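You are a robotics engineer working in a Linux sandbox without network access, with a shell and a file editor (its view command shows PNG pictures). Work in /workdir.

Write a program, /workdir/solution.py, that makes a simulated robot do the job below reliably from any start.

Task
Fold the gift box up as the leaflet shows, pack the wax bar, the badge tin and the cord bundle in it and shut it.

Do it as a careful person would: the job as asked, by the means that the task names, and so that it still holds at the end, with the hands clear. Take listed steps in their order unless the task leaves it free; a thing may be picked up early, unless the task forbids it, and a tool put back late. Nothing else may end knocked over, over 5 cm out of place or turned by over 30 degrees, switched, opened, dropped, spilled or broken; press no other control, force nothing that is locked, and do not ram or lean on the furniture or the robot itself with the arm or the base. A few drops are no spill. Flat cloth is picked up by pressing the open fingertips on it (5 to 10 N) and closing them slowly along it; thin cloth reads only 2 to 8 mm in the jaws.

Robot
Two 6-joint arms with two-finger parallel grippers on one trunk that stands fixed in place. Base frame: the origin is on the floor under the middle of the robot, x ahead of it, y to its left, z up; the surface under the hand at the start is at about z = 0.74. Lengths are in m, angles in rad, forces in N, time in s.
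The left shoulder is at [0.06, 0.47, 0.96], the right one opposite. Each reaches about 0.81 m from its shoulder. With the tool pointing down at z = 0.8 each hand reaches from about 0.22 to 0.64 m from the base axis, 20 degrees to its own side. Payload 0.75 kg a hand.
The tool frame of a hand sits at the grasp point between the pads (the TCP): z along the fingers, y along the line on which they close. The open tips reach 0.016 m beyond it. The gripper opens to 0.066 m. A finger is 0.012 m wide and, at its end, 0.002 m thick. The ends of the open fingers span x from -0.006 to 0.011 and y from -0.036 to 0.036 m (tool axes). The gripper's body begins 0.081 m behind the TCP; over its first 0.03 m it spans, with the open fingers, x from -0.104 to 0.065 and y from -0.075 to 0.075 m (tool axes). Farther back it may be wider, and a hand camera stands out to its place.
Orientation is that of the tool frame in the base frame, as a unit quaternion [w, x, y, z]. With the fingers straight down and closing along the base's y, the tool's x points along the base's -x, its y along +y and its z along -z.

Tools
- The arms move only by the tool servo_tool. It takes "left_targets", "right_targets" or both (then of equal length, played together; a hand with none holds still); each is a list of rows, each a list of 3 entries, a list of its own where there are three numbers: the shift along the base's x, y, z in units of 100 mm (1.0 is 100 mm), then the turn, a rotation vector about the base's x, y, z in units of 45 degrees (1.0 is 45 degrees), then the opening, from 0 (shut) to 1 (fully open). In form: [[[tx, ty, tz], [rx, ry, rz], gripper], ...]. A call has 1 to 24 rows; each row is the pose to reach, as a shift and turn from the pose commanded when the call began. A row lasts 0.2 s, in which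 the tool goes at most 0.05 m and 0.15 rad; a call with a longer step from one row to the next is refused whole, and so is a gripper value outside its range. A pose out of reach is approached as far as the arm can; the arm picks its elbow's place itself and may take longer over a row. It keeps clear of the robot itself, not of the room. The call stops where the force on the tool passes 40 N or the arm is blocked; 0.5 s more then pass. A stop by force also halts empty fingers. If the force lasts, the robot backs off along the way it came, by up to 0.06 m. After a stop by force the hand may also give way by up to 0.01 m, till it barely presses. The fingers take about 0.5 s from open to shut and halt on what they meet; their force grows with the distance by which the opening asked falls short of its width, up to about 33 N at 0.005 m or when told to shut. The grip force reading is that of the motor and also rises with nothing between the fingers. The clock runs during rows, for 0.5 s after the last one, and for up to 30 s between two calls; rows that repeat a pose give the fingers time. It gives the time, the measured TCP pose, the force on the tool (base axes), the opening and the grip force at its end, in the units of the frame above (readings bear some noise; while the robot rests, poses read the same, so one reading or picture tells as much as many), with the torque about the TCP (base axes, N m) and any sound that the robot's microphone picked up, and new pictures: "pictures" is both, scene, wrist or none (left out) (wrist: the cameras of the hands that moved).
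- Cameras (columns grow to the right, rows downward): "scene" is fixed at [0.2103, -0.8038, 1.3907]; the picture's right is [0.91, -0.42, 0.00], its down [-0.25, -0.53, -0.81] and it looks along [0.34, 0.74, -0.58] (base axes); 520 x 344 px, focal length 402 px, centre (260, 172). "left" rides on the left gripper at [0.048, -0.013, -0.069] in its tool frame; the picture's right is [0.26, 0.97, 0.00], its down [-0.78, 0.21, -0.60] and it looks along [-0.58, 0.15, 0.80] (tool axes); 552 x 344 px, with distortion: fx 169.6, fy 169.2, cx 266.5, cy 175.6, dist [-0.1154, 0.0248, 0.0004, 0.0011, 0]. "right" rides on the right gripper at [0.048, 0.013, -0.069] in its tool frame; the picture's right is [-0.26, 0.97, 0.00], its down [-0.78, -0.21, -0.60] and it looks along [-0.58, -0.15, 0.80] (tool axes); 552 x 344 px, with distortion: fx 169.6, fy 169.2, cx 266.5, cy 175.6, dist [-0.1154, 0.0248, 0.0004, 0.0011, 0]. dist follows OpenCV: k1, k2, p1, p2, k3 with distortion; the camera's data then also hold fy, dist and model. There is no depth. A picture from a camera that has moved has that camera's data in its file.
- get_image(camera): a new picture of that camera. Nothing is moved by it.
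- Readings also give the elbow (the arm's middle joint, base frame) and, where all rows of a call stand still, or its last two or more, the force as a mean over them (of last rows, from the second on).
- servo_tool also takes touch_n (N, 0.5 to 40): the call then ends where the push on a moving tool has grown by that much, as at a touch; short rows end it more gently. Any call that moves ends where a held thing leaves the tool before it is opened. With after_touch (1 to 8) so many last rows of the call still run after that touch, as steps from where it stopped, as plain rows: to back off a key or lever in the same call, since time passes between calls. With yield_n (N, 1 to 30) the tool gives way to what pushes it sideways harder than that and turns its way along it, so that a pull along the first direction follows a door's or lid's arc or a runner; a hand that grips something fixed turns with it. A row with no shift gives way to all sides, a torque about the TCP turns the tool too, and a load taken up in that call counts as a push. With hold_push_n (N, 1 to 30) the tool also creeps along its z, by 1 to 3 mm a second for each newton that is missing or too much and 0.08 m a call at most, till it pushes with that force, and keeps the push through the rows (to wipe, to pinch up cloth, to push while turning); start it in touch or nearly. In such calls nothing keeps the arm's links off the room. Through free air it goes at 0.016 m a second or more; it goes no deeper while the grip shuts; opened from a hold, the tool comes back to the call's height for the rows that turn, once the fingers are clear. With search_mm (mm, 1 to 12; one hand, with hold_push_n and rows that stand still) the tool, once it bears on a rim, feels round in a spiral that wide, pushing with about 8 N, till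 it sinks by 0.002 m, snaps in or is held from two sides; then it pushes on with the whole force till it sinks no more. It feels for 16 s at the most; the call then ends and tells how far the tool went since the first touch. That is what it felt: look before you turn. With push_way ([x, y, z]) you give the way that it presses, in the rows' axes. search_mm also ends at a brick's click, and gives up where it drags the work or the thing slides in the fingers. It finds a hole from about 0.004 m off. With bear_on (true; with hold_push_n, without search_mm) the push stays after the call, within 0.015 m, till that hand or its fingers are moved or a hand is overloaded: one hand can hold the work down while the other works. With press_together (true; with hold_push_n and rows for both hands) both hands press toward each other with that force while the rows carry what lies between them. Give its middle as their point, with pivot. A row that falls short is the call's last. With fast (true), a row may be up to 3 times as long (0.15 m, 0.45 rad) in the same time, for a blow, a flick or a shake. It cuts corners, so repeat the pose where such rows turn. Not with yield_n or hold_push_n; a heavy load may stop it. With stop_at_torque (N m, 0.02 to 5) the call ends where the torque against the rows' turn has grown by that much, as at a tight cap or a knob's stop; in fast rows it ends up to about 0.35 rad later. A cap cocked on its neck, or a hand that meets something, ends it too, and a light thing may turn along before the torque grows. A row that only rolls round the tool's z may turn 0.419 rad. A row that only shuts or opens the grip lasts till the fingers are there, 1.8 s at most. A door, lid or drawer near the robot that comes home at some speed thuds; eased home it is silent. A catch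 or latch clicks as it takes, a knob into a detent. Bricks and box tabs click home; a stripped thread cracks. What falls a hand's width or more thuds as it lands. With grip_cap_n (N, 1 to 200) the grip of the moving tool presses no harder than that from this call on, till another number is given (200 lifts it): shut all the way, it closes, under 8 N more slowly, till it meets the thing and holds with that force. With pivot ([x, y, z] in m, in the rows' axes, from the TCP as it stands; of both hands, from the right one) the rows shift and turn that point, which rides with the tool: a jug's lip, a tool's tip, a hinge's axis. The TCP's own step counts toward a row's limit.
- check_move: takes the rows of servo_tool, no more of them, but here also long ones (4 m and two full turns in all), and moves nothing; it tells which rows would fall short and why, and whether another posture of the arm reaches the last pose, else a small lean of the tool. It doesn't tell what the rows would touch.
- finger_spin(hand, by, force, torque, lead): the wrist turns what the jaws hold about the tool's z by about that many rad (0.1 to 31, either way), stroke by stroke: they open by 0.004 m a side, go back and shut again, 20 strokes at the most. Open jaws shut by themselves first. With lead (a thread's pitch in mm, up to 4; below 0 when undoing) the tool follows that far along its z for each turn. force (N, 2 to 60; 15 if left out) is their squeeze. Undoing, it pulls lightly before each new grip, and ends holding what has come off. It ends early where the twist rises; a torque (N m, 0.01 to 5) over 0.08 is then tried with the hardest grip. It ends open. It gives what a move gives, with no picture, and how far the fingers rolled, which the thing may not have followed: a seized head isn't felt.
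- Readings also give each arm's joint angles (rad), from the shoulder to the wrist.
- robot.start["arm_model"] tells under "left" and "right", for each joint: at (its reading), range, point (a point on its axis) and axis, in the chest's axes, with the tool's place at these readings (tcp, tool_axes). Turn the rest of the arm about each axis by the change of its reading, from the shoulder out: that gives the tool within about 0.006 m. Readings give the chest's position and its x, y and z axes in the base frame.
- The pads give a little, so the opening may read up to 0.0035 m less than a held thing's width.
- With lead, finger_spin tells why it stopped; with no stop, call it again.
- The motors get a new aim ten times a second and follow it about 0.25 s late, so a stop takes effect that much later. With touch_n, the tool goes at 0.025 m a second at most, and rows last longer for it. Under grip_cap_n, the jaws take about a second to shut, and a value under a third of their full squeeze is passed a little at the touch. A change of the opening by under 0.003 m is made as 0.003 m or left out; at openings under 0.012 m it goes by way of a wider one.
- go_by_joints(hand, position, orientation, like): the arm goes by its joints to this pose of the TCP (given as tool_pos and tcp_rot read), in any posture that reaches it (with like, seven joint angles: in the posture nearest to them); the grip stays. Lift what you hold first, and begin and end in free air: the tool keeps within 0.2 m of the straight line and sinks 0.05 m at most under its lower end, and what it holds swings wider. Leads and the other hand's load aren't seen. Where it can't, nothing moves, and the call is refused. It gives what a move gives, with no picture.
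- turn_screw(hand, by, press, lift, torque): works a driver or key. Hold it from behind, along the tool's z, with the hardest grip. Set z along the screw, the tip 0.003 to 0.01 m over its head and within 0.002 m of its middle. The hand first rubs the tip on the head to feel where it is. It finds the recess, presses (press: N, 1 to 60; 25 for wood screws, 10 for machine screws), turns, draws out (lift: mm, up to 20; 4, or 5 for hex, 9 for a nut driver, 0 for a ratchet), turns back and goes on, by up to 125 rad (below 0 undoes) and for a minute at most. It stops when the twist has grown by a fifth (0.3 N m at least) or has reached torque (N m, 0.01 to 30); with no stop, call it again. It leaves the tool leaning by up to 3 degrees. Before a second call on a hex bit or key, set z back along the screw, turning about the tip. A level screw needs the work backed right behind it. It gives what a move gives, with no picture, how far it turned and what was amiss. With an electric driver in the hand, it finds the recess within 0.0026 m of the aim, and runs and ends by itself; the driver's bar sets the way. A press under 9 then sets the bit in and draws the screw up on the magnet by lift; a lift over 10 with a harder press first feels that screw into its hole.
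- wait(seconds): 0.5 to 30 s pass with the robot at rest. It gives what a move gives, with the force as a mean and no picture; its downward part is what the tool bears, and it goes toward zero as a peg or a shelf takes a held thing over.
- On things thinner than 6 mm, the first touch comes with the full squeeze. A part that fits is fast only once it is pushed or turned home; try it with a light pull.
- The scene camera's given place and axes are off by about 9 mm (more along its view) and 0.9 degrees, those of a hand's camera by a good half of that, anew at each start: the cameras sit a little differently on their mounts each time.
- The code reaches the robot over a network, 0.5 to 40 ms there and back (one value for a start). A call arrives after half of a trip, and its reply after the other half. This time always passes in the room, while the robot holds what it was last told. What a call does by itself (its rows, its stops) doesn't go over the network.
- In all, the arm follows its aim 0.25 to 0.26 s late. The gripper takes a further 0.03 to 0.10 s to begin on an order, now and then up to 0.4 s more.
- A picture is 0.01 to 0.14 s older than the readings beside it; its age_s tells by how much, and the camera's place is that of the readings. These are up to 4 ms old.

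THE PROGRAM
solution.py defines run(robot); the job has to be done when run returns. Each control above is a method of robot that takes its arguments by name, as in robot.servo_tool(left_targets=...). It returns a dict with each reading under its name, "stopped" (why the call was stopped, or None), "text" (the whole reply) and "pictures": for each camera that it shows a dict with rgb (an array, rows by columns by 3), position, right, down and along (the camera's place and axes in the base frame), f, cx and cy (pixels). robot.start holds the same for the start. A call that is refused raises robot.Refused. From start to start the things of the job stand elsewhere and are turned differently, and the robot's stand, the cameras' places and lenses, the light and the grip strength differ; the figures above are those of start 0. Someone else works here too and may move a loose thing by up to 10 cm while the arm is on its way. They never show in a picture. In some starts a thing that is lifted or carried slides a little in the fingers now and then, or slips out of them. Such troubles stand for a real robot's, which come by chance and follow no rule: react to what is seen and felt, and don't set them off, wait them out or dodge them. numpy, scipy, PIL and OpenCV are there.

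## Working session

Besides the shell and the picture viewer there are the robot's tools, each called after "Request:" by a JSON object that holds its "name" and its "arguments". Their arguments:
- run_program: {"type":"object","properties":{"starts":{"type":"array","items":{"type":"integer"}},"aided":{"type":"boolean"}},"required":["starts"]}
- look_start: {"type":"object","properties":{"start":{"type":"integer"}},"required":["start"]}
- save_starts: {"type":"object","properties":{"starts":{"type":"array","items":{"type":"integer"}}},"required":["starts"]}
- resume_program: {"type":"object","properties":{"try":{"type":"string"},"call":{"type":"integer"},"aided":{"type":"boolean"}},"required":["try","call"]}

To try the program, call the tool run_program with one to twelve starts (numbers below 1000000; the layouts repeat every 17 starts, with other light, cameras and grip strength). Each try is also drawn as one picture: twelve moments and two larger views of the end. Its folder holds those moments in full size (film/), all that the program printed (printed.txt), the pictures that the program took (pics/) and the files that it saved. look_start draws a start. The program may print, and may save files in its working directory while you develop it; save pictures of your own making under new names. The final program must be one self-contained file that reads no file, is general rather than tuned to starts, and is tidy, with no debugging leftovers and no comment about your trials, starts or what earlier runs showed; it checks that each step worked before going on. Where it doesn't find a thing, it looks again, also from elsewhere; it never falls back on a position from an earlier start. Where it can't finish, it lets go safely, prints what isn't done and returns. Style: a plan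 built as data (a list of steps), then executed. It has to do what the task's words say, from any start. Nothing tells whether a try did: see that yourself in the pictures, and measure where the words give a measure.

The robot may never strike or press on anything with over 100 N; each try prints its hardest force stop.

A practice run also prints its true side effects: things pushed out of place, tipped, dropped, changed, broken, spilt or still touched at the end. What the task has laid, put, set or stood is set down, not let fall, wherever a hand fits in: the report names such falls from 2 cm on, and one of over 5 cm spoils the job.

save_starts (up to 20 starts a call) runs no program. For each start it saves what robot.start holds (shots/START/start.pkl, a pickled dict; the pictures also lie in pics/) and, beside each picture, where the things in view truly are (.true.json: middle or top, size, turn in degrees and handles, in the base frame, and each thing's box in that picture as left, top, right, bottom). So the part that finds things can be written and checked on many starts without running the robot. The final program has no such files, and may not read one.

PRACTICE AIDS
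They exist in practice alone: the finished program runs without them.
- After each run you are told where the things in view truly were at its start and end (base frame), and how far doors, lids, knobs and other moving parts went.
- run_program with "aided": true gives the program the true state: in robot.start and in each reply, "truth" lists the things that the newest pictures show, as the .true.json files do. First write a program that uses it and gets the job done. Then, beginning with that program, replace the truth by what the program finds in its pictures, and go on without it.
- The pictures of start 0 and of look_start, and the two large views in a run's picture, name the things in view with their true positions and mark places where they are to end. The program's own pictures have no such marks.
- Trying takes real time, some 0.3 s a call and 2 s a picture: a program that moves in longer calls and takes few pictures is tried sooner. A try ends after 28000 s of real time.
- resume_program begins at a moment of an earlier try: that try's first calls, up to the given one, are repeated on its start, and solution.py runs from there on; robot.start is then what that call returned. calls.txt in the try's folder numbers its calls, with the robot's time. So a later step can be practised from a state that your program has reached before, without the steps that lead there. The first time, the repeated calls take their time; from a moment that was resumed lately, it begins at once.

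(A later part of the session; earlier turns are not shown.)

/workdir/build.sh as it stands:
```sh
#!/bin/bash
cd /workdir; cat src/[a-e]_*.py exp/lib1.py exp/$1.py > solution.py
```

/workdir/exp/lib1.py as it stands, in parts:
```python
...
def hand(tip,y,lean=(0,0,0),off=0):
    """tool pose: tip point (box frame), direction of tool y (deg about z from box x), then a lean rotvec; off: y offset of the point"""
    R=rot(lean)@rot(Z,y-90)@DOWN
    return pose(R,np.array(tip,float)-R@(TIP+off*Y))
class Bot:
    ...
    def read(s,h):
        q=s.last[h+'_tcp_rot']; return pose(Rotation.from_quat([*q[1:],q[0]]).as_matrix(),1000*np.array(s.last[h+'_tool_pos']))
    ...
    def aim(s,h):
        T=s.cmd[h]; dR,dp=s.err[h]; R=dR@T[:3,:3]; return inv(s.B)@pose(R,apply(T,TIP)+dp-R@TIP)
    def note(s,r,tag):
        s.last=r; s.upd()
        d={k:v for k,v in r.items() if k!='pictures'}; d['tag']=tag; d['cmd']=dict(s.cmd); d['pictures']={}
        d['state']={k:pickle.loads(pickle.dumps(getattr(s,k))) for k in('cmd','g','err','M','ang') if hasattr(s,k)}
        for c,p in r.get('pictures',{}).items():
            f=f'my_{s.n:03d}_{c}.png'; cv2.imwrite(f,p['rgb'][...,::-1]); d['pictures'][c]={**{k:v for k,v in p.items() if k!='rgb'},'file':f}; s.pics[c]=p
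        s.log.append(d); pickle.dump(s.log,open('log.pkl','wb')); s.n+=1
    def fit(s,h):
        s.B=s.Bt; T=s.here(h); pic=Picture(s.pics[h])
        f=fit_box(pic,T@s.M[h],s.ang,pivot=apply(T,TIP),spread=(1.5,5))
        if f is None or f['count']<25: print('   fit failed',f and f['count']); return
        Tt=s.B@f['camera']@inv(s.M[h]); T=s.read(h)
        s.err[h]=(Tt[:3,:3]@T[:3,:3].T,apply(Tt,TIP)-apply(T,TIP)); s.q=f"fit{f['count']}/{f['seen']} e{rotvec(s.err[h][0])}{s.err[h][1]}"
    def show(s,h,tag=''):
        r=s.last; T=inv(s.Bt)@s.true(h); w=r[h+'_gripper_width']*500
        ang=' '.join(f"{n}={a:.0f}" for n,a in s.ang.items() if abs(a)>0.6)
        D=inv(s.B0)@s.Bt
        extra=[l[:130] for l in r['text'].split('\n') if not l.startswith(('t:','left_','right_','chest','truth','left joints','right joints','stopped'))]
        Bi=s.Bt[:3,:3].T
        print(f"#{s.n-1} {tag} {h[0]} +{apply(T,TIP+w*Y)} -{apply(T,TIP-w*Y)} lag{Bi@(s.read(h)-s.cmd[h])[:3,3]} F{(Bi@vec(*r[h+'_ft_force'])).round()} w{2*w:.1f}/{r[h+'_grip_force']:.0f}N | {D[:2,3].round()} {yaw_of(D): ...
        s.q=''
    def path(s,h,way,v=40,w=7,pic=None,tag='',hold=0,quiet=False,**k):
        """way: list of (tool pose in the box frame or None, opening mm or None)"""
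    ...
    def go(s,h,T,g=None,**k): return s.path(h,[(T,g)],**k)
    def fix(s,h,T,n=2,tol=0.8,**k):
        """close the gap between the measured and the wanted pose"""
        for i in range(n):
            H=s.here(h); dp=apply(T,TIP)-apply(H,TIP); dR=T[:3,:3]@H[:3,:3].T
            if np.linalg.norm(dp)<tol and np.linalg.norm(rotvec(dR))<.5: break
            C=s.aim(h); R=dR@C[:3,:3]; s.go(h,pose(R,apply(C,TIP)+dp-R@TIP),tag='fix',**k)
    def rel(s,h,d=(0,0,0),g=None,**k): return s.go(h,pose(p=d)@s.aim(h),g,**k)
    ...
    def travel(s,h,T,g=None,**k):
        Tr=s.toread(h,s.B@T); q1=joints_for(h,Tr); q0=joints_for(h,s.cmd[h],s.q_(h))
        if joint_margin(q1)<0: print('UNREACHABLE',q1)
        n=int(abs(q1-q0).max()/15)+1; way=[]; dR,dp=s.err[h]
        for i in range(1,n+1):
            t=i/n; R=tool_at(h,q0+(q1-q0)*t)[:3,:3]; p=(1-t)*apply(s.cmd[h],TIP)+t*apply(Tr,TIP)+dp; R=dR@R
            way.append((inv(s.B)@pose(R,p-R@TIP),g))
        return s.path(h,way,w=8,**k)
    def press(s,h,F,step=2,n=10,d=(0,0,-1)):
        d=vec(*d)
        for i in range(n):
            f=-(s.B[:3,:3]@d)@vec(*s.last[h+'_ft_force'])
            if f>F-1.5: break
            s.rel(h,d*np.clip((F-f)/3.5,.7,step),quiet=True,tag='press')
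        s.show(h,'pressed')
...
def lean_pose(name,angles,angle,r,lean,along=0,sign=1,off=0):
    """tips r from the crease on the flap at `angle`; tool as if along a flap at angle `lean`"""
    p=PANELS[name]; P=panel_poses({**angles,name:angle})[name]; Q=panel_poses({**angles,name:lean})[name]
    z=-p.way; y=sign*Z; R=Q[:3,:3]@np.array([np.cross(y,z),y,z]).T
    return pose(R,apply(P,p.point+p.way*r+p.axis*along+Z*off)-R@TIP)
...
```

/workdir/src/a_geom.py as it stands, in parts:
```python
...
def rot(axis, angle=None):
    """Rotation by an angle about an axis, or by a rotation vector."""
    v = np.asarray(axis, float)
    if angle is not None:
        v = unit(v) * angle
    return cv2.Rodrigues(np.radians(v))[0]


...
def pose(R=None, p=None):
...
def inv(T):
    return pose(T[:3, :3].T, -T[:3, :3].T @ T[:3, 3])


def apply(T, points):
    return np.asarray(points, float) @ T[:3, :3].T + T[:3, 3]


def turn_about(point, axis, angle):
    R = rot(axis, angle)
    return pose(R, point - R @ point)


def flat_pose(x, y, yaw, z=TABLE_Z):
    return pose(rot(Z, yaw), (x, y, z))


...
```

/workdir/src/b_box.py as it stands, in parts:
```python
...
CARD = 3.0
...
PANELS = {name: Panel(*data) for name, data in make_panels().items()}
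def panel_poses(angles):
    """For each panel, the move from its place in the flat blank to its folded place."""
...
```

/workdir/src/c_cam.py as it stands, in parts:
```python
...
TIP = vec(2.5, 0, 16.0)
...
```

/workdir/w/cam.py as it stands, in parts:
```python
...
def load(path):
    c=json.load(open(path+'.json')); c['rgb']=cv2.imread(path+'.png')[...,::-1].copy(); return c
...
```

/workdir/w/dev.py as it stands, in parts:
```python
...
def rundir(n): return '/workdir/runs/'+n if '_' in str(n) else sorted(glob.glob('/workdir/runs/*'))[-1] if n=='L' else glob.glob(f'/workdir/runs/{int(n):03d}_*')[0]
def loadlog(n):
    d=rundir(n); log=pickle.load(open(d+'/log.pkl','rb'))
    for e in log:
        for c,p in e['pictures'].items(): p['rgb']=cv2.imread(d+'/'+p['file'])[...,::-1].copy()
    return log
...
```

```bash
cd /workdir; cat >> exp/lib1.py <<'E'
def fork_pose(s,name,sg,lean,w,a=4,along=0,z=CARD):
    """inner fingertip on the parent panel, a from the crease; lean>0 lifts the outer finger"""
    p=PANELS[name]; P=panel_poses(s.ang)[p.parent]; y=-sg*p.way; R=rot(p.axis,lean)@np.array([np.cross(y,-Z),y,-Z]).T
    tip=p.point*(1,1,0)-p.way*a+p.axis*along+Z*z
    return P@pose(R,tip-R@(TIP+sg*w/2*Y))
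def width(s,h): return s.last[h+'_gripper_width']*1e3
def pry(s,h,name,sg,to=50,along=0,a=10):
    p=PANELS[name]; H=lambda z: fork_pose(s,name,sg,-2.8,66,a,along,z)
    s.travel(h,H(50),66,pic='wrist',tag='high',quiet=True)
    s.go(h,H(12),tag='hover',quiet=True)
    s.fix(h,H(7),2,quiet=True)
    s.press(h,17,3)
    s.go(h,None,32,tag='close',grip_cap_n=12,hold=1)
    C=s.aim(h); w=width(s,h); piv=apply(C,TIP+sg*w/2*Y)
    s.go(h,turn_about(piv,p.axis,3)@C,w=1,tag='rot3',quiet=True)
    s.path(h,[(turn_about(piv,p.axis,t)@C,None) for t in np.linspace(3,to+2.8,5)[1:]],tag='rot',w=4)
    s.rel(h,(0,0,8),tag='out',quiet=True)
    s.rel(h,(0,0,30),66,tag='up')
E
cat > exp/e6.py <<'E'
def run(robot):
    s=Bot(robot); h='right'; name='side+'; p=PANELS[name]; sg=-1
    s.fit(h)
    s.travel(h,hand((0,0,50),0),pic='wrist',tag='high',quiet=True)
    s.go(h,hand((0,0,12),0),tag='hover',quiet=True)
    s.press(h,10,3)
    B0=s.B; C=s.aim(h); B1=flat_pose(430,-340,163)
    s.go(h,inv(B0)@B1@C,v=15,tag='drag')
    s.B=s.Bt
    s.rel(h,(0,0,40),tag='up',quiet=True)
    pry(s,h,name,sg)
    for k in range(4):
        a0=s.ang[name]; s.B=s.Bt
        if a0<15: return
        H=lambda z,lean=0,w=66: fork_pose(s,name,sg,lean,w,4,0,z)
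        s.travel(h,H(65),66,pic='wrist',tag='high',quiet=True)
        s.go(h,H(12),tag='hover',quiet=True); s.fix(h,H(7),2,quiet=True); s.press(h,9,3)
        off=apply(s.aim(h),TIP+sg*33*Y)-apply(H(CARD),TIP+sg*33*Y); O=pose(p=off)
        w=51*np.cos(np.radians(a0))+4
        if a0<38:
            s.go(h,O@H(CARD,0,w+2),w+2,v=5,tag='near',grip_cap_n=12)
            s.path(h,[(O@H(CARD,l,w-2),w-2) for l in (12,25,37,50)],w=4,tag='stroke',pic='both')
            s.rel(h,(0,0,10),66,tag='open')
        else:
            s.go(h,O@H(CARD,0,20),20,v=3,tag='near',grip_cap_n=12)
            s.go(h,O@H(CARD,0,5),0,v=3,tag='shut',grip_cap_n=12)
            l1=(0,10,25,48)[k]
            s.path(h,[(O@H(CARD,l,5),0) for l in np.linspace(0,l1,4)[1:]],w=4,tag='stroke',pic='both')
            s.path(h,[(O@H(CARD,l,5),0) for l in np.linspace(l1,0,4)[1:]],w=6,tag='back')
            s.rel(h,(0,0,15),50,tag='open')
        s.rel(h,(0,0,50),66,tag='up')
    s.note(robot.wait(seconds=5),'wait'); s.show(h)
E
./build.sh e6
```

```text
(no output)
```

Request:
{"name": "run_program", "arguments": {"starts": [7], "aided": true}}

```text
start 7: the program ran to its end; ended at 30 s after 24 calls; force stops 0; side effects: none; picture: runs/010_start7/film.png
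truly, at the start (base frame, m): gift box middle [0.39, -0.269, 0.741], turned 163.0 degrees; wax bar middle [0.559, 0.059, 0.749], turned -61.0 degrees; gift box inside top [0.39, -0.27, 0.743], turned 163.0 degrees; badge tin middle [0.614, -0.123, 0.749], turned 26.0 degrees; cord bundle middle [0.511, -0.057, 0.749], turned -6.0 degrees; gift box right side middle [0.292, -0.24, 0.741], turned to -0.0 degrees (shut 90.0, open 0.0); gift box back wall middle [0.36, -0.371, 0.741], turned to -0.0 degrees (shut 90.0, open 0.0); gift box right back ear middle [0.262, -0.342, 0.741], turned to 0.0 degrees (shut 90.0, open 0.0); gift box front wall middle [0.421, -0.166, 0.741], turned to -0.0 degrees (shut 90.0, open 0.0); gift box right front ear middle [0.323, -0.137, 0.741], turned to -0.0 degrees (shut 90.0, open 0.0); gift box left side middle [0.488, -0.298, 0.741], turned to -0.0 degrees (shut 90.0, open 0.0); gift box wall top middle [0.429, -0.138, 0.741], turned to -0.0 degrees (shut 90.0, open 0.0); gift box left back ear middle [0.457, -0.4, 0.741], turned to 0.0 degrees (shut 90.0, open 0.0); gift box inner wall middle [0.437, -0.111, 0.741], turned to 0.0 degrees (shut 90.0, open 0.0); gift box left front ear middle [0.518, -0.195, 0.741], turned to -0.0 degrees (shut 90.0, open 0.0); gift box lid middle [0.331, -0.469, 0.741], turned to 0.0 degrees (shut 90.0, open 0.0)
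truly, at the end (base frame, m): gift box middle [0.424, -0.323, 0.741], turned 160.0 degrees; wax bar middle [0.559, 0.059, 0.749], turned -61.0 degrees; gift box inside top [0.423, -0.324, 0.743], turned 160.0 degrees; badge tin middle [0.614, -0.123, 0.749], turned 26.0 degrees; cord bundle middle [0.511, -0.057, 0.749], turned -6.0 degrees; gift box right side middle [0.328, -0.287, 0.744], turned to 6.7 degrees (shut 90.0, open 0.0); gift box right back ear middle [0.291, -0.388, 0.744], turned to 0.0 degrees (shut 90.0, open 0.0); gift box right front ear middle [0.365, -0.187, 0.744], turned to 0.0 degrees (shut 90.0, open 0.0); gift box back wall middle [0.387, -0.423, 0.742], turned to 0.0 degrees (shut 90.0, open 0.0); gift box front wall middle [0.461, -0.222, 0.742], turned to 0.0 degrees (shut 90.0, open 0.0); gift box wall top middle [0.471, -0.195, 0.742], turned to 0.0 degrees (shut 90.0, open 0.0); gift box left side middle [0.52, -0.358, 0.742], turned to 0.0 degrees (shut 90.0, open 0.0); gift box inner wall middle [0.481, -0.168, 0.742], turned to 0.0 degrees (shut 90.0, open 0.0); gift box left back ear middle [0.482, -0.458, 0.742], turned to 0.0 degrees (shut 90.0, open 0.0); gift box left front ear middle [0.557, -0.257, 0.742], turned to 0.0 degrees (shut 90.0, open 0.0); gift box right lid wing middle [0.264, -0.49, 0.742], turned to 0.0 degrees (shut 90.0, open 0.0)
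truly, parts that move: gift box right side turns from 90 (shut) to 0 (open) degrees: -0 at the start, -0 to 6.7 on the way, 6.7 at the end; gift box back wall turns from 90 (shut) to 0 (open) degrees: -0 at the start, -0 to -0 on the way, 0 at the end; gift box right back ear turns from 90 (shut) to 0 (open) degrees: 0 at the start, 0 to 0 on the way, 0 at the end; gift box front wall turns from 90 (shut) to 0 (open) degrees: -0 at the start, -0 to -0 on the way, 0 at the end; gift box right front ear turns from 90 (shut) to 0 (open) degrees: -0 at the start, -0 to -0 on the way, 0 at the end; gift box left side turns from 90 (shut) to 0 (open) degrees: -0 at the start, -0 to -0 on the way, 0 at the end; gift box wall top turns from 90 (shut) to 0 (open) degrees: -0 at the start, -0 to -0 on the way, 0 at the end; gift box left back ear turns from 90 (shut) to 0 (open) degrees: 0 at the start, 0 to 0 on the way, 0 at the end
#10 pressed r +[34.9 -1.5  4.3] -[-30.5  -1.7   3.4] lag[ 2.  -1.4  7.1] F[ 3.  2. 11.] w65.5/0N | [0. 0.] 0y 0t z-0   fit106/117 e[-0.7  0.1  3.9][-0.4 -1.2  0.2]
#11 drag r +[30.5  8.8  4.8] -[-35.2   4.4   3.7] lag[ 7.6 -6.4  7.5] F[6. 1. 8.] w65.8/0N | [-50.  42.] -3y 0t z-0   
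#19 pressed r +[133.4   2.9   0.1] -[68.2  3.5  3. ] lag[1.6 5.2 8. ] F[ 6.  8. 19.] w65.3/0N | [-50.  43.] -3y 0t z-0   fit113/121 e[-0.9  0.2  4.4][ 0.5 -0.5  0.1]
#20 close r +[127.4   2.2   0.3] -[71.1  2.4  3.2] lag[0.5 3.4 8.2] F[ 3.  5. 17.] w56.4/12N | [-50.  42.] -3y 0t z-0   
#22 rot r +[101.2   1.1  32.2] -[80.2  1.5  7.5] lag[3.9 2.2 2.9] F[5. 2. 2.] w32.4/0N | [-47.  42.] -3y 0t z0 side+=7  
#24 up r +[112.5   0.6  75.8] -[71.1  1.3 25. ] lag[ 3.9  1.4 -4.8] F[-3. -2. -4.] w65.5/0N | [-48.  42.] -3y 0t z-0 side+=7
```

```bash
cd /workdir; cat > build.sh <<'E'
#!/bin/bash
cd /workdir; cat src/[a-e]_*.py exp/lib1.py exp/$1.py > solution.py
python3 - "$@" >> solution.py <<'P'
import sys,pickle,glob
if len(sys.argv)>2:
    d=glob.glob(f'/workdir/runs/{int(sys.argv[2]):03d}_*')[0]; log=pickle.load(open(d+'/log.pkl','rb')); n=int(sys.argv[3])
    e=[e for i,e in enumerate(log) if e.get('n',i)==n][0]
    print('STATE=',repr(pickle.dumps({**e['state'],'n':n+1})))
else: print('STATE=None')
P
E
sed -i "s/d\['tag'\]=tag;/d['tag']=tag; d['n']=s.n;/" exp/lib1.py
cat > exp/e7.py <<'E'
def run(robot):
    s=Bot(robot,STATE); h='right'; name='side+'; p=PANELS[name]; sg=-1
    s.show(h)
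    C=s.aim(h); w=width(s,h); piv=apply(C,TIP+sg*w/2*Y)
    s.go(h,turn_about(piv,p.axis,3)@C,w=1,tag='rot3')
    for t in range(7,56,4):
        s.go(h,turn_about(piv,p.axis,t)@C,w=4.1,tag=f'rot{t}',pic='wrist' if t in(15,27,43) else None)
        if s.last['right_grip_force']<1: break
E
./build.sh e7 10 20; sed -n 18,24p runs/010*/calls.txt | cut -c1-150
```

```text
18 16.9 s servo_tool
19 17.6 s servo_tool
20 23.4 s servo_tool
21 24.5 s servo_tool
22 28.3 s servo_tool
23 29.0 s servo_tool
24 30.2 s servo_tool
```

Request:
{"name": "resume_program", "arguments": {"try": "010_start7", "call": 20, "aided": true}}

```text
start 7: the program ran to its end; ended at 29 s after 6 calls; force stops 0; side effects: gift box right side is still touched; picture: runs/011_start7/film.png
truly, at the start (base frame, m): gift box middle [0.39, -0.269, 0.741], turned 163.0 degrees; wax bar middle [0.559, 0.059, 0.749], turned -61.0 degrees; gift box inside top [0.39, -0.27, 0.743], turned 163.0 degrees; badge tin middle [0.614, -0.123, 0.749], turned 26.0 degrees; cord bundle middle [0.511, -0.057, 0.749], turned -6.0 degrees; gift box right side middle [0.292, -0.24, 0.741], turned to -0.0 degrees (shut 90.0, open 0.0); gift box back wall middle [0.36, -0.371, 0.741], turned to -0.0 degrees (shut 90.0, open 0.0); gift box right back ear middle [0.262, -0.342, 0.741], turned to 0.0 degrees (shut 90.0, open 0.0); gift box front wall middle [0.421, -0.166, 0.741], turned to -0.0 degrees (shut 90.0, open 0.0); gift box right front ear middle [0.323, -0.137, 0.741], turned to -0.0 degrees (shut 90.0, open 0.0); gift box left side middle [0.488, -0.298, 0.741], turned to -0.0 degrees (shut 90.0, open 0.0); gift box wall top middle [0.429, -0.138, 0.741], turned to -0.0 degrees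 (shut 90.0, open 0.0); gift box left back ear middle [0.457, -0.4, 0.741], turned to 0.0 degrees (shut 90.0, open 0.0); gift box inner wall middle [0.437, -0.111, 0.741], turned to 0.0 degrees (shut 90.0, open 0.0); gift box left front ear middle [0.518, -0.195, 0.741], turned to -0.0 degrees (shut 90.0, open 0.0); gift box lid middle [0.331, -0.469, 0.741], turned to 0.0 degrees (shut 90.0, open 0.0)
truly, at the end (base frame, m): gift box middle [0.426, -0.324, 0.742], turned 160.0 degrees; wax bar middle [0.559, 0.059, 0.749], turned -61.0 degrees; gift box inside top [0.425, -0.326, 0.743], turned 160.0 degrees; badge tin middle [0.614, -0.123, 0.749], turned 26.0 degrees; cord bundle middle [0.511, -0.057, 0.749], turned -6.0 degrees; gift box right side middle [0.33, -0.289, 0.743], turned to 3.5 degrees (shut 90.0, open 0.0); gift box right back ear middle [0.293, -0.389, 0.743], turned to 0.0 degrees (shut 90.0, open 0.0); gift box right front ear middle [0.367, -0.188, 0.743], turned to 0.0 degrees (shut 90.0, open 0.0); gift box back wall middle [0.388, -0.425, 0.742], turned to 0.0 degrees (shut 90.0, open 0.0); gift box front wall middle [0.463, -0.223, 0.742], turned to 0.0 degrees (shut 90.0, open 0.0); gift box wall top middle [0.473, -0.196, 0.742], turned to -0.0 degrees (shut 90.0, open 0.0); gift box inner wall middle [0.483, -0.17, 0.742], turned to -0.0 degrees (shut 90.0, open 0.0); gift box left side middle [0.521, -0.36, 0.742], turned to 0.0 degrees (shut 90.0, open 0.0); gift box right lid wing middle [0.266, -0.492, 0.742], turned to 0.0 degrees (shut 90.0, open 0.0); gift box left back ear middle [0.484, -0.46, 0.742], turned to 0.0 degrees (shut 90.0, open 0.0); gift box left front ear middle [0.559, -0.259, 0.742], turned to 0.0 degrees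 (shut 90.0, open 0.0)
truly, parts that move: gift box right side turns from 90 (shut) to 0 (open) degrees: -0 at the start, -0 to 20.8 on the way, 3.5 at the end; gift box back wall turns from 90 (shut) to 0 (open) degrees: -0 at the start, -0 to -0 on the way, 0 at the end; gift box right back ear turns from 90 (shut) to 0 (open) degrees: 0 at the start, 0 to 0 on the way, 0 at the end; gift box front wall turns from 90 (shut) to 0 (open) degrees: -0 at the start, -0 to -0 on the way, 0 at the end; gift box right front ear turns from 90 (shut) to 0 (open) degrees: -0 at the start, -0 to -0 on the way, 0 at the end; gift box left side turns from 90 (shut) to 0 (open) degrees: -0 at the start, -0 to -0 on the way, 0 at the end; gift box wall top turns from 90 (shut) to 0 (open) degrees: -0 at the start, -0 to -0 on the way, -0 at the end; gift box left back ear turns from 90 (shut) to 0 (open) degrees: 0 at the start, 0 to 0 on the way, 0 at the end
#20  r +[127.6   2.2   0.3] -[71.3  2.3  3.2] lag[0.7 3.4 8.2] F[ 2.  6. 17.] w56.4/12N | [0. 0.] 0y 0t z-0   
#21 rot3 r +[127.1   1.9   2.9] -[70.7  2.3  3.3] lag[0.2 3.2 8.1] F[ 4.  8. 16.] w56.4/12N | [0. 0.] 0y 0t z-0 side+=3  
#22 rot7 r +[126.8   1.9   6.8] -[70.5  2.3  3.7] lag[0.2 3.3 8.2] F[ 3.  6. 18.] w56.4/11N | [0. 0.] 0y 0t z-0 side+=7  
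#23 rot11 r +[126.1   2.2  10.8] -[70.4  2.6  3.4] lag[-0.1  3.5  8.1] F[ 5.  7. 16.] w56.2/11N | [0. 0.] 0y 0t z-0 side+=12  
#24 rot15 r +[124.9   2.5  15.2] -[70.1  2.5  4.1] lag[-0.3  3.5  8.1] F[ 2.  6. 15.] w55.9/10N | [0. 0.] 0y 0t z-0 side+=16  fit81/95 e[-0.  -0.   4.7][ 0.8 -0.8  0.7]
#25 rot19 r +[123.7   2.2  18.6] -[72.5  2.2  4. ] lag[0.3 3.4 8.4] F[ 5.  6. 16.] w53.3/9N | [0. 0.] 0y 0t z-0 side+=21  
#26 rot23 r +[122.1   2.2  19.8] -[79.   2.3  4.1] lag[2.5 3.  7.2] F[ 3.  5. 12.] w45.8/0N | [-1. -0.] 0y 0t z0 side+=4
```

```bash
cd /workdir; cat > exp/e7.py <<'E'
def run(robot):
    s=Bot(robot,STATE); h='right'; name='side+'; p=PANELS[name]; sg=-1
    s.go(h,None,49,tag='close',hold=1)
    C=s.aim(h); w=width(s,h); piv=apply(C,TIP+sg*w/2*Y)
    s.go(h,turn_about(piv,p.axis,3)@C,w=1,tag='rot3',quiet=True)
    for t in (19,35,51):
        s.go(h,turn_about(piv,p.axis,t)@C,w=4.1,tag=f'rot{t}')
    s.rel(h,(0,0,8),tag='out',quiet=True)
    s.rel(h,(0,0,30),66,tag='up')
    for k in range(4):
        a0=s.ang[name]; s.B=s.Bt
        if a0<15: return
        H=lambda z,lean=0,w=66: fork_pose(s,name,sg,lean,w,4,0,z)
        s.travel(h,H(65),66,pic='wrist',tag='high',quiet=True)
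        s.go(h,H(12),tag='hover',quiet=True); s.fix(h,H(7),2,quiet=True); s.press(h,9,3)
        off=apply(s.aim(h),TIP+sg*33*Y)-apply(H(CARD),TIP+sg*33*Y); O=pose(p=off)
        w=51*np.cos(np.radians(a0))+4
        if a0<38:
            s.go(h,O@H(CARD,0,w-4),w-4,v=5,tag='near')
            s.path(h,[(O@H(CARD,l,w-4),w-4) for l in (12,25,37,50)],w=4,tag='stroke',pic='both')
            s.rel(h,(0,0,10),66,tag='open',quiet=True)
        else:
            s.go(h,O@H(CARD,0,20),20,v=3,tag='near',grip_cap_n=12)
            s.go(h,O@H(CARD,0,5),0,v=3,tag='shut',grip_cap_n=12)
            l1=(0,10,25,48)[k]
            s.path(h,[(O@H(CARD,l,5),0) for l in np.linspace(0,l1,4)[1:]],w=4,tag='stroke',pic='both')
            s.path(h,[(O@H(CARD,l,5),0) for l in np.linspace(l1,0,4)[1:]],w=6,tag='back',quiet=True)
            s.rel(h,(0,0,15),50,tag='open',quiet=True)
        s.rel(h,(0,0,50),66,tag='up')
    s.note(robot.wait(seconds=5),'wait'); s.show(h)
E
./build.sh e7 10 19
```

```text
(no output)
```

Request:
{"name": "resume_program", "arguments": {"try": "010_start7", "call": 19, "aided": true}}

```text
start 7: the program ran to its end; ended at 26 s after 7 calls; force stops 0; side effects: gift box is still touched; picture: runs/012_start7/film.png
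truly, at the start (base frame, m): gift box middle [0.39, -0.269, 0.741], turned 163.0 degrees; wax bar middle [0.559, 0.059, 0.749], turned -61.0 degrees; gift box inside top [0.39, -0.27, 0.743], turned 163.0 degrees; badge tin middle [0.614, -0.123, 0.749], turned 26.0 degrees; cord bundle middle [0.511, -0.057, 0.749], turned -6.0 degrees; gift box right side middle [0.292, -0.24, 0.741], turned to -0.0 degrees (shut 90.0, open 0.0); gift box back wall middle [0.36, -0.371, 0.741], turned to -0.0 degrees (shut 90.0, open 0.0); gift box right back ear middle [0.262, -0.342, 0.741], turned to 0.0 degrees (shut 90.0, open 0.0); gift box front wall middle [0.421, -0.166, 0.741], turned to -0.0 degrees (shut 90.0, open 0.0); gift box right front ear middle [0.323, -0.137, 0.741], turned to -0.0 degrees (shut 90.0, open 0.0); gift box left side middle [0.488, -0.298, 0.741], turned to -0.0 degrees (shut 90.0, open 0.0); gift box wall top middle [0.429, -0.138, 0.741], turned to -0.0 degrees (shut 90.0, open 0.0); gift box left back ear middle [0.457, -0.4, 0.741], turned to 0.0 degrees (shut 90.0, open 0.0); gift box inner wall middle [0.437, -0.111, 0.741], turned to 0.0 degrees (shut 90.0, open 0.0); gift box left front ear middle [0.518, -0.195, 0.741], turned to -0.0 degrees (shut 90.0, open 0.0); gift box lid middle [0.331, -0.469, 0.741], turned to 0.0 degrees (shut 90.0, open 0.0)
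truly, at the end (base frame, m): gift box middle [0.43, -0.324, 0.76], turned 160.0 degrees; wax bar middle [0.559, 0.059, 0.749], turned -61.0 degrees; gift box inside top [0.429, -0.325, 0.762], turned 160.0 degrees; badge tin middle [0.614, -0.123, 0.749], turned 26.0 degrees; cord bundle middle [0.511, -0.057, 0.749], turned -6.0 degrees; gift box right side middle [0.334, -0.289, 0.766], turned to 11.2 degrees (shut 90.0, open 0.0); gift box right back ear middle [0.298, -0.389, 0.778], turned to 0.1 degrees (shut 90.0, open 0.0); gift box right front ear middle [0.371, -0.188, 0.753], turned to 0.1 degrees (shut 90.0, open 0.0); gift box back wall middle [0.393, -0.424, 0.771], turned to -3.0 degrees (shut 90.0, open 0.0); gift box front wall middle [0.466, -0.224, 0.749], turned to 1.5 degrees (shut 90.0, open 0.0); gift box wall top middle [0.476, -0.197, 0.746], turned to 0.4 degrees (shut 90.0, open 0.0); gift box left side middle [0.526, -0.359, 0.76], turned to 0.0 degrees (shut 90.0, open 0.0); gift box inner wall middle [0.485, -0.17, 0.744], turned to 0.3 degrees (shut 90.0, open 0.0); gift box right lid wing middle [0.272, -0.492, 0.775], turned to 0.0 degrees (shut 90.0, open 0.0); gift box left back ear middle [0.49, -0.458, 0.772], turned to 0.0 degrees (shut 90.0, open 0.0); gift box left front ear middle [0.562, -0.258, 0.748], turned to 0.6 degrees (shut 90.0, open 0.0)
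truly, parts that move: gift box right side turns from 90 (shut) to 0 (open) degrees: -0 at the start, -0 to 20.2 on the way, 11.2 at the end; gift box back wall turns from 90 (shut) to 0 (open) degrees: -0 at the start, -3 to 0.1 on the way, -3 at the end; gift box right back ear turns from 90 (shut) to 0 (open) degrees: 0 at the start, 0 to 0.1 on the way, 0.1 at the end; gift box front wall turns from 90 (shut) to 0 (open) degrees: -0 at the start, -0 to 1.5 on the way, 1.5 at the end; gift box right front ear turns from 90 (shut) to 0 (open) degrees: -0 at the start, -0 to 0.1 on the way, 0.1 at the end; gift box left side turns from 90 (shut) to 0 (open) degrees: -0 at the start, -0 to -0 on the way, 0 at the end; gift box wall top turns from 90 (shut) to 0 (open) degrees: -0 at the start, -0 to 0.4 on the way, 0.4 at the end; gift box left back ear turns from 90 (shut) to 0 (open) degrees: 0 at the start, 0 to 0 on the way, 0 at the end
#20 close r +[127.4   1.9   0.4] -[74.9  2.4  3.1] lag[0.2 3.5 8.2] F[ 3.  5. 14.] w52.6/12N | [-2. -1.] 0y 0t z-0   
#22 rot19 r +[124.    2.   17.2] -[74.8  2.4  3.5] lag[-0.6  3.6  8.1] F[ 4.  7. 14.] w51.1/8N | [-2. -1.] 0y 0t z-0 side+=20  
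#23 rot35 r +[117.    2.2  28.8] -[75.9  2.8  3.6] lag[-0.2  3.1  7.2] F[ 1.  4. 11.] w48.2/0N | [-2. -2.] 0y 0t z-0 side+=11  
#24 rot51 r +[107.7   2.1  39.2] -[75.5  3.   3.6] lag[-0.5  3.1  6.6] F[ 2.  4. 10.] w48.0/0N | [-2. -2.] 0y 0t z-0 side+=11  
#26 up r +[118.9   2.   72.5] -[75.4  2.8 23.1] lag[ 2.   1.9 -5.1] F[-4. -3. -3.] w65.8/0N | [-4. -3.] 0y 7t z18 side+=11 back=-3 front=2
```

```bash
cd /workdir; ls runs/012*/film; python3 -c "
import cv2
im=cv2.imread('runs/012_start7/film.png'); print(im.shape); h=im.shape[0]; cv2.imwrite('w/a.png',im[int(h*0.55):])"
```

```text
00_0s.png
01_0s.png
02_6s.png
03_6s.png
04_11s.png
05_11s.png
06_16s.png
07_16s.png
08_22s.png
09_22s.png
10_26s.png
11_26s.png
(1000, 1280, 3)
```

View /workdir/w/a.png

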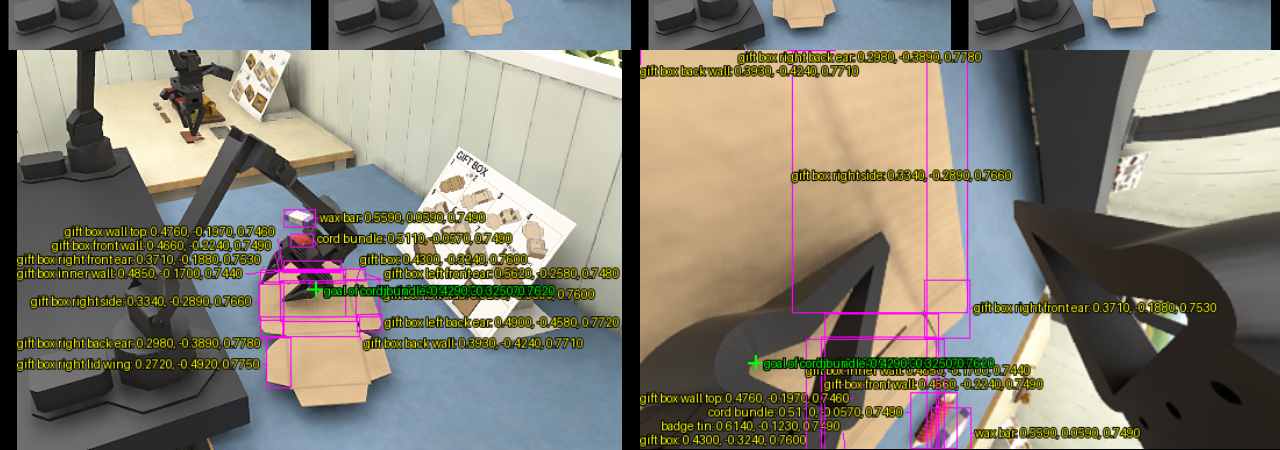

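```bash
cd /workdir; cat > exp/e7.py <<'E'
def run(robot):
    s=Bot(robot,STATE); h='right'; name='side+'; p=PANELS[name]; sg=-1
    s.rel(h,(0,0,-2),quiet=True)
    s.go(h,None,52,tag='close',hold=1)
    C=s.aim(h); w=width(s,h); piv=apply(C,TIP+sg*w/2*Y)
    s.go(h,turn_about(piv,p.axis,3)@C,w=1,tag='rot3',quiet=True)
    for t in (19,35):
        s.go(h,turn_about(piv,p.axis,t)@C,w=4.1,tag=f'rot{t}')
    s.rel(h,(0,0,12),tag='out',quiet=True)
    s.rel(h,(0,0,30),66,tag='up')
    for k in range(5):
        a0=s.ang[name]; s.B=s.Bt; a=8
        if a0<3: return
        H=lambda z,lean=0,w=66: fork_pose(s,name,sg,lean,w,a,0,z)
        s.go(h,H(25+51*np.sin(np.radians(a0))),66,pic='wrist',tag='high',quiet=True)
        s.go(h,H(10),tag='hover',quiet=True); s.fix(h,H(7),1,quiet=True); s.press(h,14,3)
        off=apply(s.aim(h),TIP+sg*33*Y)-apply(H(CARD),TIP+sg*33*Y); O=pose(p=off)
        w=51*np.cos(np.radians(a0))+a
        if a0<35:
            s.go(h,O@H(CARD,0,w-7),w-7,v=5,tag='near')
            s.path(h,[(O@H(CARD,l,w-7),w-7) for l in (12,25,37,50)],w=4,tag='stroke')
            s.path(h,[(O@H(CARD,l,w-7),w-7) for l in (37,25,12,0)],w=8,tag='back',quiet=True)
        else:
            for l,w in ((10,30),(25,20),(40,12),(50,6)):
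                s.go(h,O@H(CARD,l,w),w,v=3,w=4,tag='near',pic='both' if l==50 else None)
            s.go(h,O@H(CARD,10,45),45,v=6,tag='open',quiet=True)
        s.rel(h,(0,0,12),tag='out',quiet=True)
        s.rel(h,(0,0,50),66,tag='up')
        if a0>=35: break
    s.note(robot.wait(seconds=5),'wait'); s.show(h)
E
./build.sh e7 10 19
```

```text
(no output)
```

Request:
{"name": "resume_program", "arguments": {"try": "010_start7", "call": 19, "aided": true}}

```text
start 7: the program ran to its end; ended at 94 s after 60 calls; force stops 0; side effects: none; picture: runs/013_start7/film.png
truly, at the start (base frame, m): gift box middle [0.39, -0.269, 0.741], turned 163.0 degrees; wax bar middle [0.559, 0.059, 0.749], turned -61.0 degrees; gift box inside top [0.39, -0.27, 0.743], turned 163.0 degrees; badge tin middle [0.614, -0.123, 0.749], turned 26.0 degrees; cord bundle middle [0.511, -0.057, 0.749], turned -6.0 degrees; gift box right side middle [0.292, -0.24, 0.741], turned to -0.0 degrees (shut 90.0, open 0.0); gift box back wall middle [0.36, -0.371, 0.741], turned to -0.0 degrees (shut 90.0, open 0.0); gift box right back ear middle [0.262, -0.342, 0.741], turned to 0.0 degrees (shut 90.0, open 0.0); gift box front wall middle [0.421, -0.166, 0.741], turned to -0.0 degrees (shut 90.0, open 0.0); gift box right front ear middle [0.323, -0.137, 0.741], turned to -0.0 degrees (shut 90.0, open 0.0); gift box left side middle [0.488, -0.298, 0.741], turned to -0.0 degrees (shut 90.0, open 0.0); gift box wall top middle [0.429, -0.138, 0.741], turned to -0.0 degrees (shut 90.0, open 0.0); gift box left back ear middle [0.457, -0.4, 0.741], turned to 0.0 degrees (shut 90.0, open 0.0); gift box inner wall middle [0.437, -0.111, 0.741], turned to 0.0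 degrees (shut 90.0, open 0.0); gift box left front ear middle [0.518, -0.195, 0.741], turned to -0.0 degrees (shut 90.0, open 0.0); gift box lid middle [0.331, -0.469, 0.741], turned to 0.0 degrees (shut 90.0, open 0.0)
truly, at the end (base frame, m): gift box middle [0.443, -0.318, 0.742], turned 159.0 degrees; wax bar middle [0.559, 0.059, 0.749], turned -61.0 degrees; gift box inside top [0.442, -0.319, 0.743], turned 159.0 degrees; badge tin middle [0.614, -0.123, 0.749], turned 26.0 degrees; cord bundle middle [0.511, -0.057, 0.749], turned -6.0 degrees; gift box right side middle [0.351, -0.282, 0.755], turned to 31.9 degrees (shut 90.0, open 0.0); gift box right back ear middle [0.313, -0.381, 0.755], turned to 0.1 degrees (shut 90.0, open 0.0); gift box right front ear middle [0.391, -0.182, 0.755], turned to 0.0 degrees (shut 90.0, open 0.0); gift box back wall middle [0.404, -0.418, 0.741], turned to -0.0 degrees (shut 90.0, open 0.0); gift box front wall middle [0.482, -0.218, 0.742], turned to 0.0 degrees (shut 90.0, open 0.0); gift box wall top middle [0.493, -0.191, 0.742], turned to -0.0 degrees (shut 90.0, open 0.0); gift box inner wall middle [0.503, -0.165, 0.742], turned to 0.0 degrees (shut 90.0, open 0.0); gift box left side middle [0.538, -0.355, 0.742], turned to 0.0 degrees (shut 90.0, open 0.0); gift box right lid wing middle [0.28, -0.482, 0.742], turned to 0.0 degrees (shut 90.0, open 0.0); gift box left back ear middle [0.499, -0.454, 0.742], turned to 0.0 degrees (shut 90.0, open 0.0); gift box lid middle [0.366, -0.513, 0.741], turned to 0.0 degrees (shut 90.0, open 0.0)
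truly, parts that move: gift box right side turns from 90 (shut) to 0 (open) degrees: -0 at the start, -0 to 79 on the way, 31.9 at the end; gift box back wall turns from 90 (shut) to 0 (open) degrees: -0 at the start, -0 to -0 on the way, -0 at the end; gift box right back ear turns from 90 (shut) to 0 (open) degrees: 0 at the start, 0 to 0.1 on the way, 0.1 at the end; gift box front wall turns from 90 (shut) to 0 (open) degrees: -0 at the start, -0 to 0.2 on the way, 0 at the end; gift box right front ear turns from 90 (shut) to 0 (open) degrees: -0 at the start, -0 to 0.1 on the way, 0 at the end; gift box left side turns from 90 (shut) to 0 (open) degrees: -0 at the start, -0 to -0 on the way, 0 at the end; gift box wall top turns from 90 (shut) to 0 (open) degrees: -0 at the start, -0 to -0 on the way, -0 at the end; gift box left back ear turns from 90 (shut) to 0 (open) degrees: 0 at the start, 0 to 0 on the way, 0 at the end
0.] w50.9/1N | [-1. -3.] 0y 0t z-0 side+=59  
#36 up r +[138.    5.   54.9] -[72.2  4.6 52.9] lag[ 5.4  4.3 -3.9] F[ 1. -0. -3.] w65.8/0N | [-6. -2.] 0y 0t z0 side+=17  
#41 pressed r +[134.5   0.5   3.5] -[69.   0.7  3.7] lag[-1.3  0.5  9. ] F[ 2.  2. 14.] w65.5/0N | [-6. -2.] 0y 0t z-0 side+=17  fit104/113 e[-0.8  0.2  4.8][ 0.8 -2.   0.5]
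#42 near r +[123.3   1.2   4.3] -[70.5  1.3  3.6] lag[ 4.5 -0.1  8.9] F[ 7.  6. 20.] w52.8/9N | [-3. -3.] 0y 0t z-0 side+=19  
#43 stroke r +[100.    1.7  41.6] -[69.   2.1  3.7] lag[1.  0.6 8.4] F[ 3.  2. 10.] w49.0/0N | [-3. -3.] 0y 0t z-0 side+=72  
#46 up r +[133.6   7.   53.4] -[67.6  5.7 51.3] lag[ 5.4  4.1 -4.8] F[-0. -0. -4.] w66.0/0N | [-6. -2.] -1y 0t z-0 side+=26  
#53 pressed r +[133.    1.1   2.6] -[67.5  0.5  2.9] lag[-0.9  0.1  8.4] F[ 1.  4. 16.] w65.5/0N | [-6. -2.] -1y 0t z-0 side+=26  fit107/116 e[-0.8  0.1  4.2][ 0.8 -1.1 -0.3]
#54 near r +[119.6  -0.4   3.6] -[70.6  0.   2.9] lag[ 6.  -0.2  8.4] F[ 8.  7. 21.] w49.0/7N | [-3. -3.] 0y 0t z-0 side+=29  
#55 stroke r +[98.1 -0.1 39. ] -[69.   0.8  3. ] lag[2.9 0.3 7.9] F[ 5.  3. 11.] w46.3/0N | [-3. -3.] 0y 0t z-0 side+=78  
#58 up r +[133.    7.2  54. ] -[67.5  6.9 52.4] lag[ 6.6  5.5 -3.7] F[-0.  1. -3.] w65.5/0N | [-8. -3.] -1y 0t z0 side+=29  
#63 pressed r +[135.5   2.5   3.3] -[70.5  2.7  3.2] lag[-0.1  2.6  8. ] F[ 3.  4. 14.] w65.0/0N | [-9. -4.] -1y 0t z-0 side+=29  fit107/115 e[-0.8  0.3  4.6][ 0.6 -1.3 -0.2]
#64 near r +[118.8   3.    3.6] -[71.3  3.2  2.9] lag[6.  1.5 7.6] F[ 8.  7. 20.] w47.5/4N | [-5. -6.] -1y 0t z-0 side+=30  
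#65 stroke r +[98.8  3.3 38.4] -[70.1  3.8  2.9] lag[3.6 1.9 7.3] F[ 4.  5. 11.] w45.6/0N | [-5. -6.] -1y 0t z-0 side+=79  
#68 up r +[133.5   8.6  53.5] -[67.6  8.  51.5] lag[ 5.4  5.2 -5.2] F[ 1. -1. -3.] w66.0/0N | [-11.  -7.] -1y 0t z0 side+=31  
#73 pressed r +[136.9   3.7   3.4] -[71.5  3.6  2.9] lag[1.6 4.8 6.9] F[ 3.  6. 14.] w65.5/0N | [-11.  -7.] -1y 0t z-0 side+=31  fit106/114 e[-0.9 -0.   4.9][ 0.2 -1.1 -0.4]
#74 near r +[118.6   4.    3.7] -[72.8  3.9  2.8] lag[7.  2.2 6.6] F[ 6.  5. 11.] w45.8/2N | [ -8. -10.] -1y 0t z-0 side+=32  
#75 stroke r +[99.5  5.  37.9] -[71.2  5.3  3. ] lag[4.2 2.2 6.5] F[5. 5. 9.] w44.9/0N | [ -9. -12.] -1y 0t z-0 side+=79  
#78 up r +[133.3   9.6  53.7] -[67.4  9.3 51.9] lag[ 5.   5.  -5.9] F[ 0.  0. -3.] w66.0/0N | [-15. -13.] -1y 0t z0 side+=32  
#79  r +[132.4   9.   54.8] -[66.4  8.8 53.3] lag[ 4.1  4.5 -4.6] F[ 0. -1. -3.] w66.0/0N | [-15. -13.] -1y 0t z0 side+=32
```

```bash
cd /workdir; cut -c1-200 runs/013*/printed.txt | head -9
```

```text
#21 close r +[127.2   2.1   0. ] -[72.1  2.1  3.1] lag[ 1.   3.1 10. ] F[ 5.  7. 24.] w55.2/12N | [ 0. -1.] 0y 0t z-0   
#23 rot19 r +[123.4   1.6  17.8] -[70.9  1.9  3.2] lag[-0.5  3.   9.9] F[ 5.  9. 22.] w54.5/8N | [ 0. -1.] 0y 0t z-0 side+=21  
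#24 rot35 r +[116.    1.4  31.1] -[70.5  2.3  3.2] lag[-1.4  3.1  9.4] F[ 3.  6. 17.] w53.3/4N | [ 0. -1.] 0y 0t z-0 side+=38  
#26 up r +[127.3   2.2  62.8] -[72.1  3.4 27. ] lag[ 3.8  3.5 -5.1] F[-2. -1. -3.] w65.8/0N | [-1. -1.] 0y 0t z0 side+=14  
#31 pressed r +[133.6   0.3   3.3] -[68.3  0.6  3.4] lag[-1.1  1.   8.1] F[ 1.  2. 14.] w65.3/0N | [-1. -1.] 0y 0t z-0 side+=14  fit102/108 e[-0.7  0.3  4.5][ 0.7 -0.8  0.1]
#32 near r +[125.1   1.1   3.9] -[72.5  1.2  3.2] lag[4.8 0.7 7.8] F[ 7.  6. 18.] w52.6/6N | [-0. -2.] 0y 0t z-0 side+=15  
#33 stroke r +[104.2   1.6  42.9] -[72.2  2.1  3.3] lag[2.3 1.2 7.8] F[ 4.  4. 10.] w50.9/1N | [-1. -3.] 0y 0t z-0 side+=59  
#36 up r +[138.    5.   54.9] -[72.2  4.6 52.9] lag[ 5.4  4.3 -3.9] F[ 1. -0. -3.] w65.8/0N | [-6. -2.] 0y 0t z0 side+=17  
#41 pressed r +[134.5   0.5   3.5] -[69.   0.7  3.7] lag[-1.3  0.5  9. ] F[ 2.  2. 14.] w65.5/0N | [-6. -2.] 0y 0t z-0 side+=17  fit104/113 e[-0.8  0.2  4.8][ 0.8 -2.   0.5]
```

```bash
cd /workdir; cat > w/t8.py <<'E'
exec(open('/workdir/w/dev.py').read())
for r in sys.argv[1:]:
    log=pickle.load(open(rundir(r)+'/log.pkl','rb')); out=[];last=None
    for e in log:
        a=[t['now'] for t in e['truth'] if t['name'] in('gift box right side',) ] if r!='7' and r!='6' else [t['now'] for t in e['truth'] if t['name']=='gift box left side']
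        if a and a[0]!=last: out.append(f"{e['t']:.1f}s:{e['tag']}={a[0]}"); last=a[0]
    print(r,' '.join(out))
E
python3 w/t8.py 6 7 8 12 13
```

```text
6 0.0s:start=-0.0 15.5s:rot1=0.8 16.6s:rot2=2.0 17.7s:rot3=3.0 18.8s:rot4=4.1 20.7s:rot6=6.4 21.6s:rot10=10.4 22.7s:rot15=16.0 24.5s:rot25=5.8
7 0.0s:start=-0.0 14.6s:rot3=2.9 15.8s:rot15=16.7 17.2s:rot30=33.1 18.6s:rot45=46.0 20.4s:rot55=55.7 22.1s:open=25.8
8 0.0s:start=-0.0 12.6s:close=0.1 13.7s:rot3=3.0 15.8s:rot20=20.3 18.1s:rot40=40.2 19.5s:out=15.7
12 17.6s:start=0.0 19.3s:close=0.5 20.5s:rot3=3.5 21.9s:rot19=20.2 23.4s:rot35=11.2
13 17.6s:start=0.0 21.2s:rot3=3.1 22.6s:rot19=20.8 23.9s:rot35=38.3 24.7s:out=13.8 31.0s:near=15.4 34.5s:stroke=59.3 36.7s:back=5.0 37.4s:out=17.3 43.1s:near=19.0 46.5s:stroke=71.9 48.7s:back=17.9 49.4s:out=25.9 56.6s:near=28.6 59.9s:stroke=78.1 62.0s:back=24.9 62.8s:out=29.0 68.7s:near=30.3 72.0s:stroke=78.7 74.1s:back=26.6 74.9s:out=30.7 80.9s:near=32.4 84.3s:stroke=79.0 86.4s:back=27.7 87.2s:out=31.9
```

```bash
cd /workdir; cat > exp/e8.py <<'E'
def run(robot):
    s=Bot(robot,STATE); h='right'; name='side+'; p=PANELS[name]; sg=-1
    for a,hold in ((80,10),(105,0),(132,0),(132,10)):
        a0=s.ang[name]
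        s.B=s.Bt; L=max(a0,48)
        T=lean_pose(name,{},a0,24,L,sign=sg); g=30
        s.travel(h,T@pose(p=(0,0,-45)),g,tag='above',pic='wrist',quiet=True)
        s.go(h,T,g,tag='straddle',quiet=True)
        s.fix(h,T,1,quiet=True); s.show(h,'straddle')
        if L>a0:
            T=lean_pose(name,{},L,24,L,sign=sg); s.go(h,T,8,tag='raise',quiet=True)
        s.go(h,None,0,tag='pinch',grip_cap_n=20)
        C=s.aim(h)
        s.path(h,[(turn_about(p.point,p.axis,t)@C,None) for t in np.linspace(0,a-L,8)[1:]],tag=f'fold{a}',pic='both')
        if hold: s.note(robot.wait(seconds=hold),'wait')
        s.path(h,[(turn_about(p.point,p.axis,t)@C,None) for t in np.linspace(a-L,a-L-20,3)[1:]],tag=f'back',quiet=True)
        s.go(h,None,50,tag='release',quiet=True)
        s.go(h,s.aim(h)@pose(p=(0,0,-45)),tag='away')
    s.note(robot.wait(seconds=10),'wait'); s.show(h)
E
./build.sh e8 13 79
```

```text
(no output)
```

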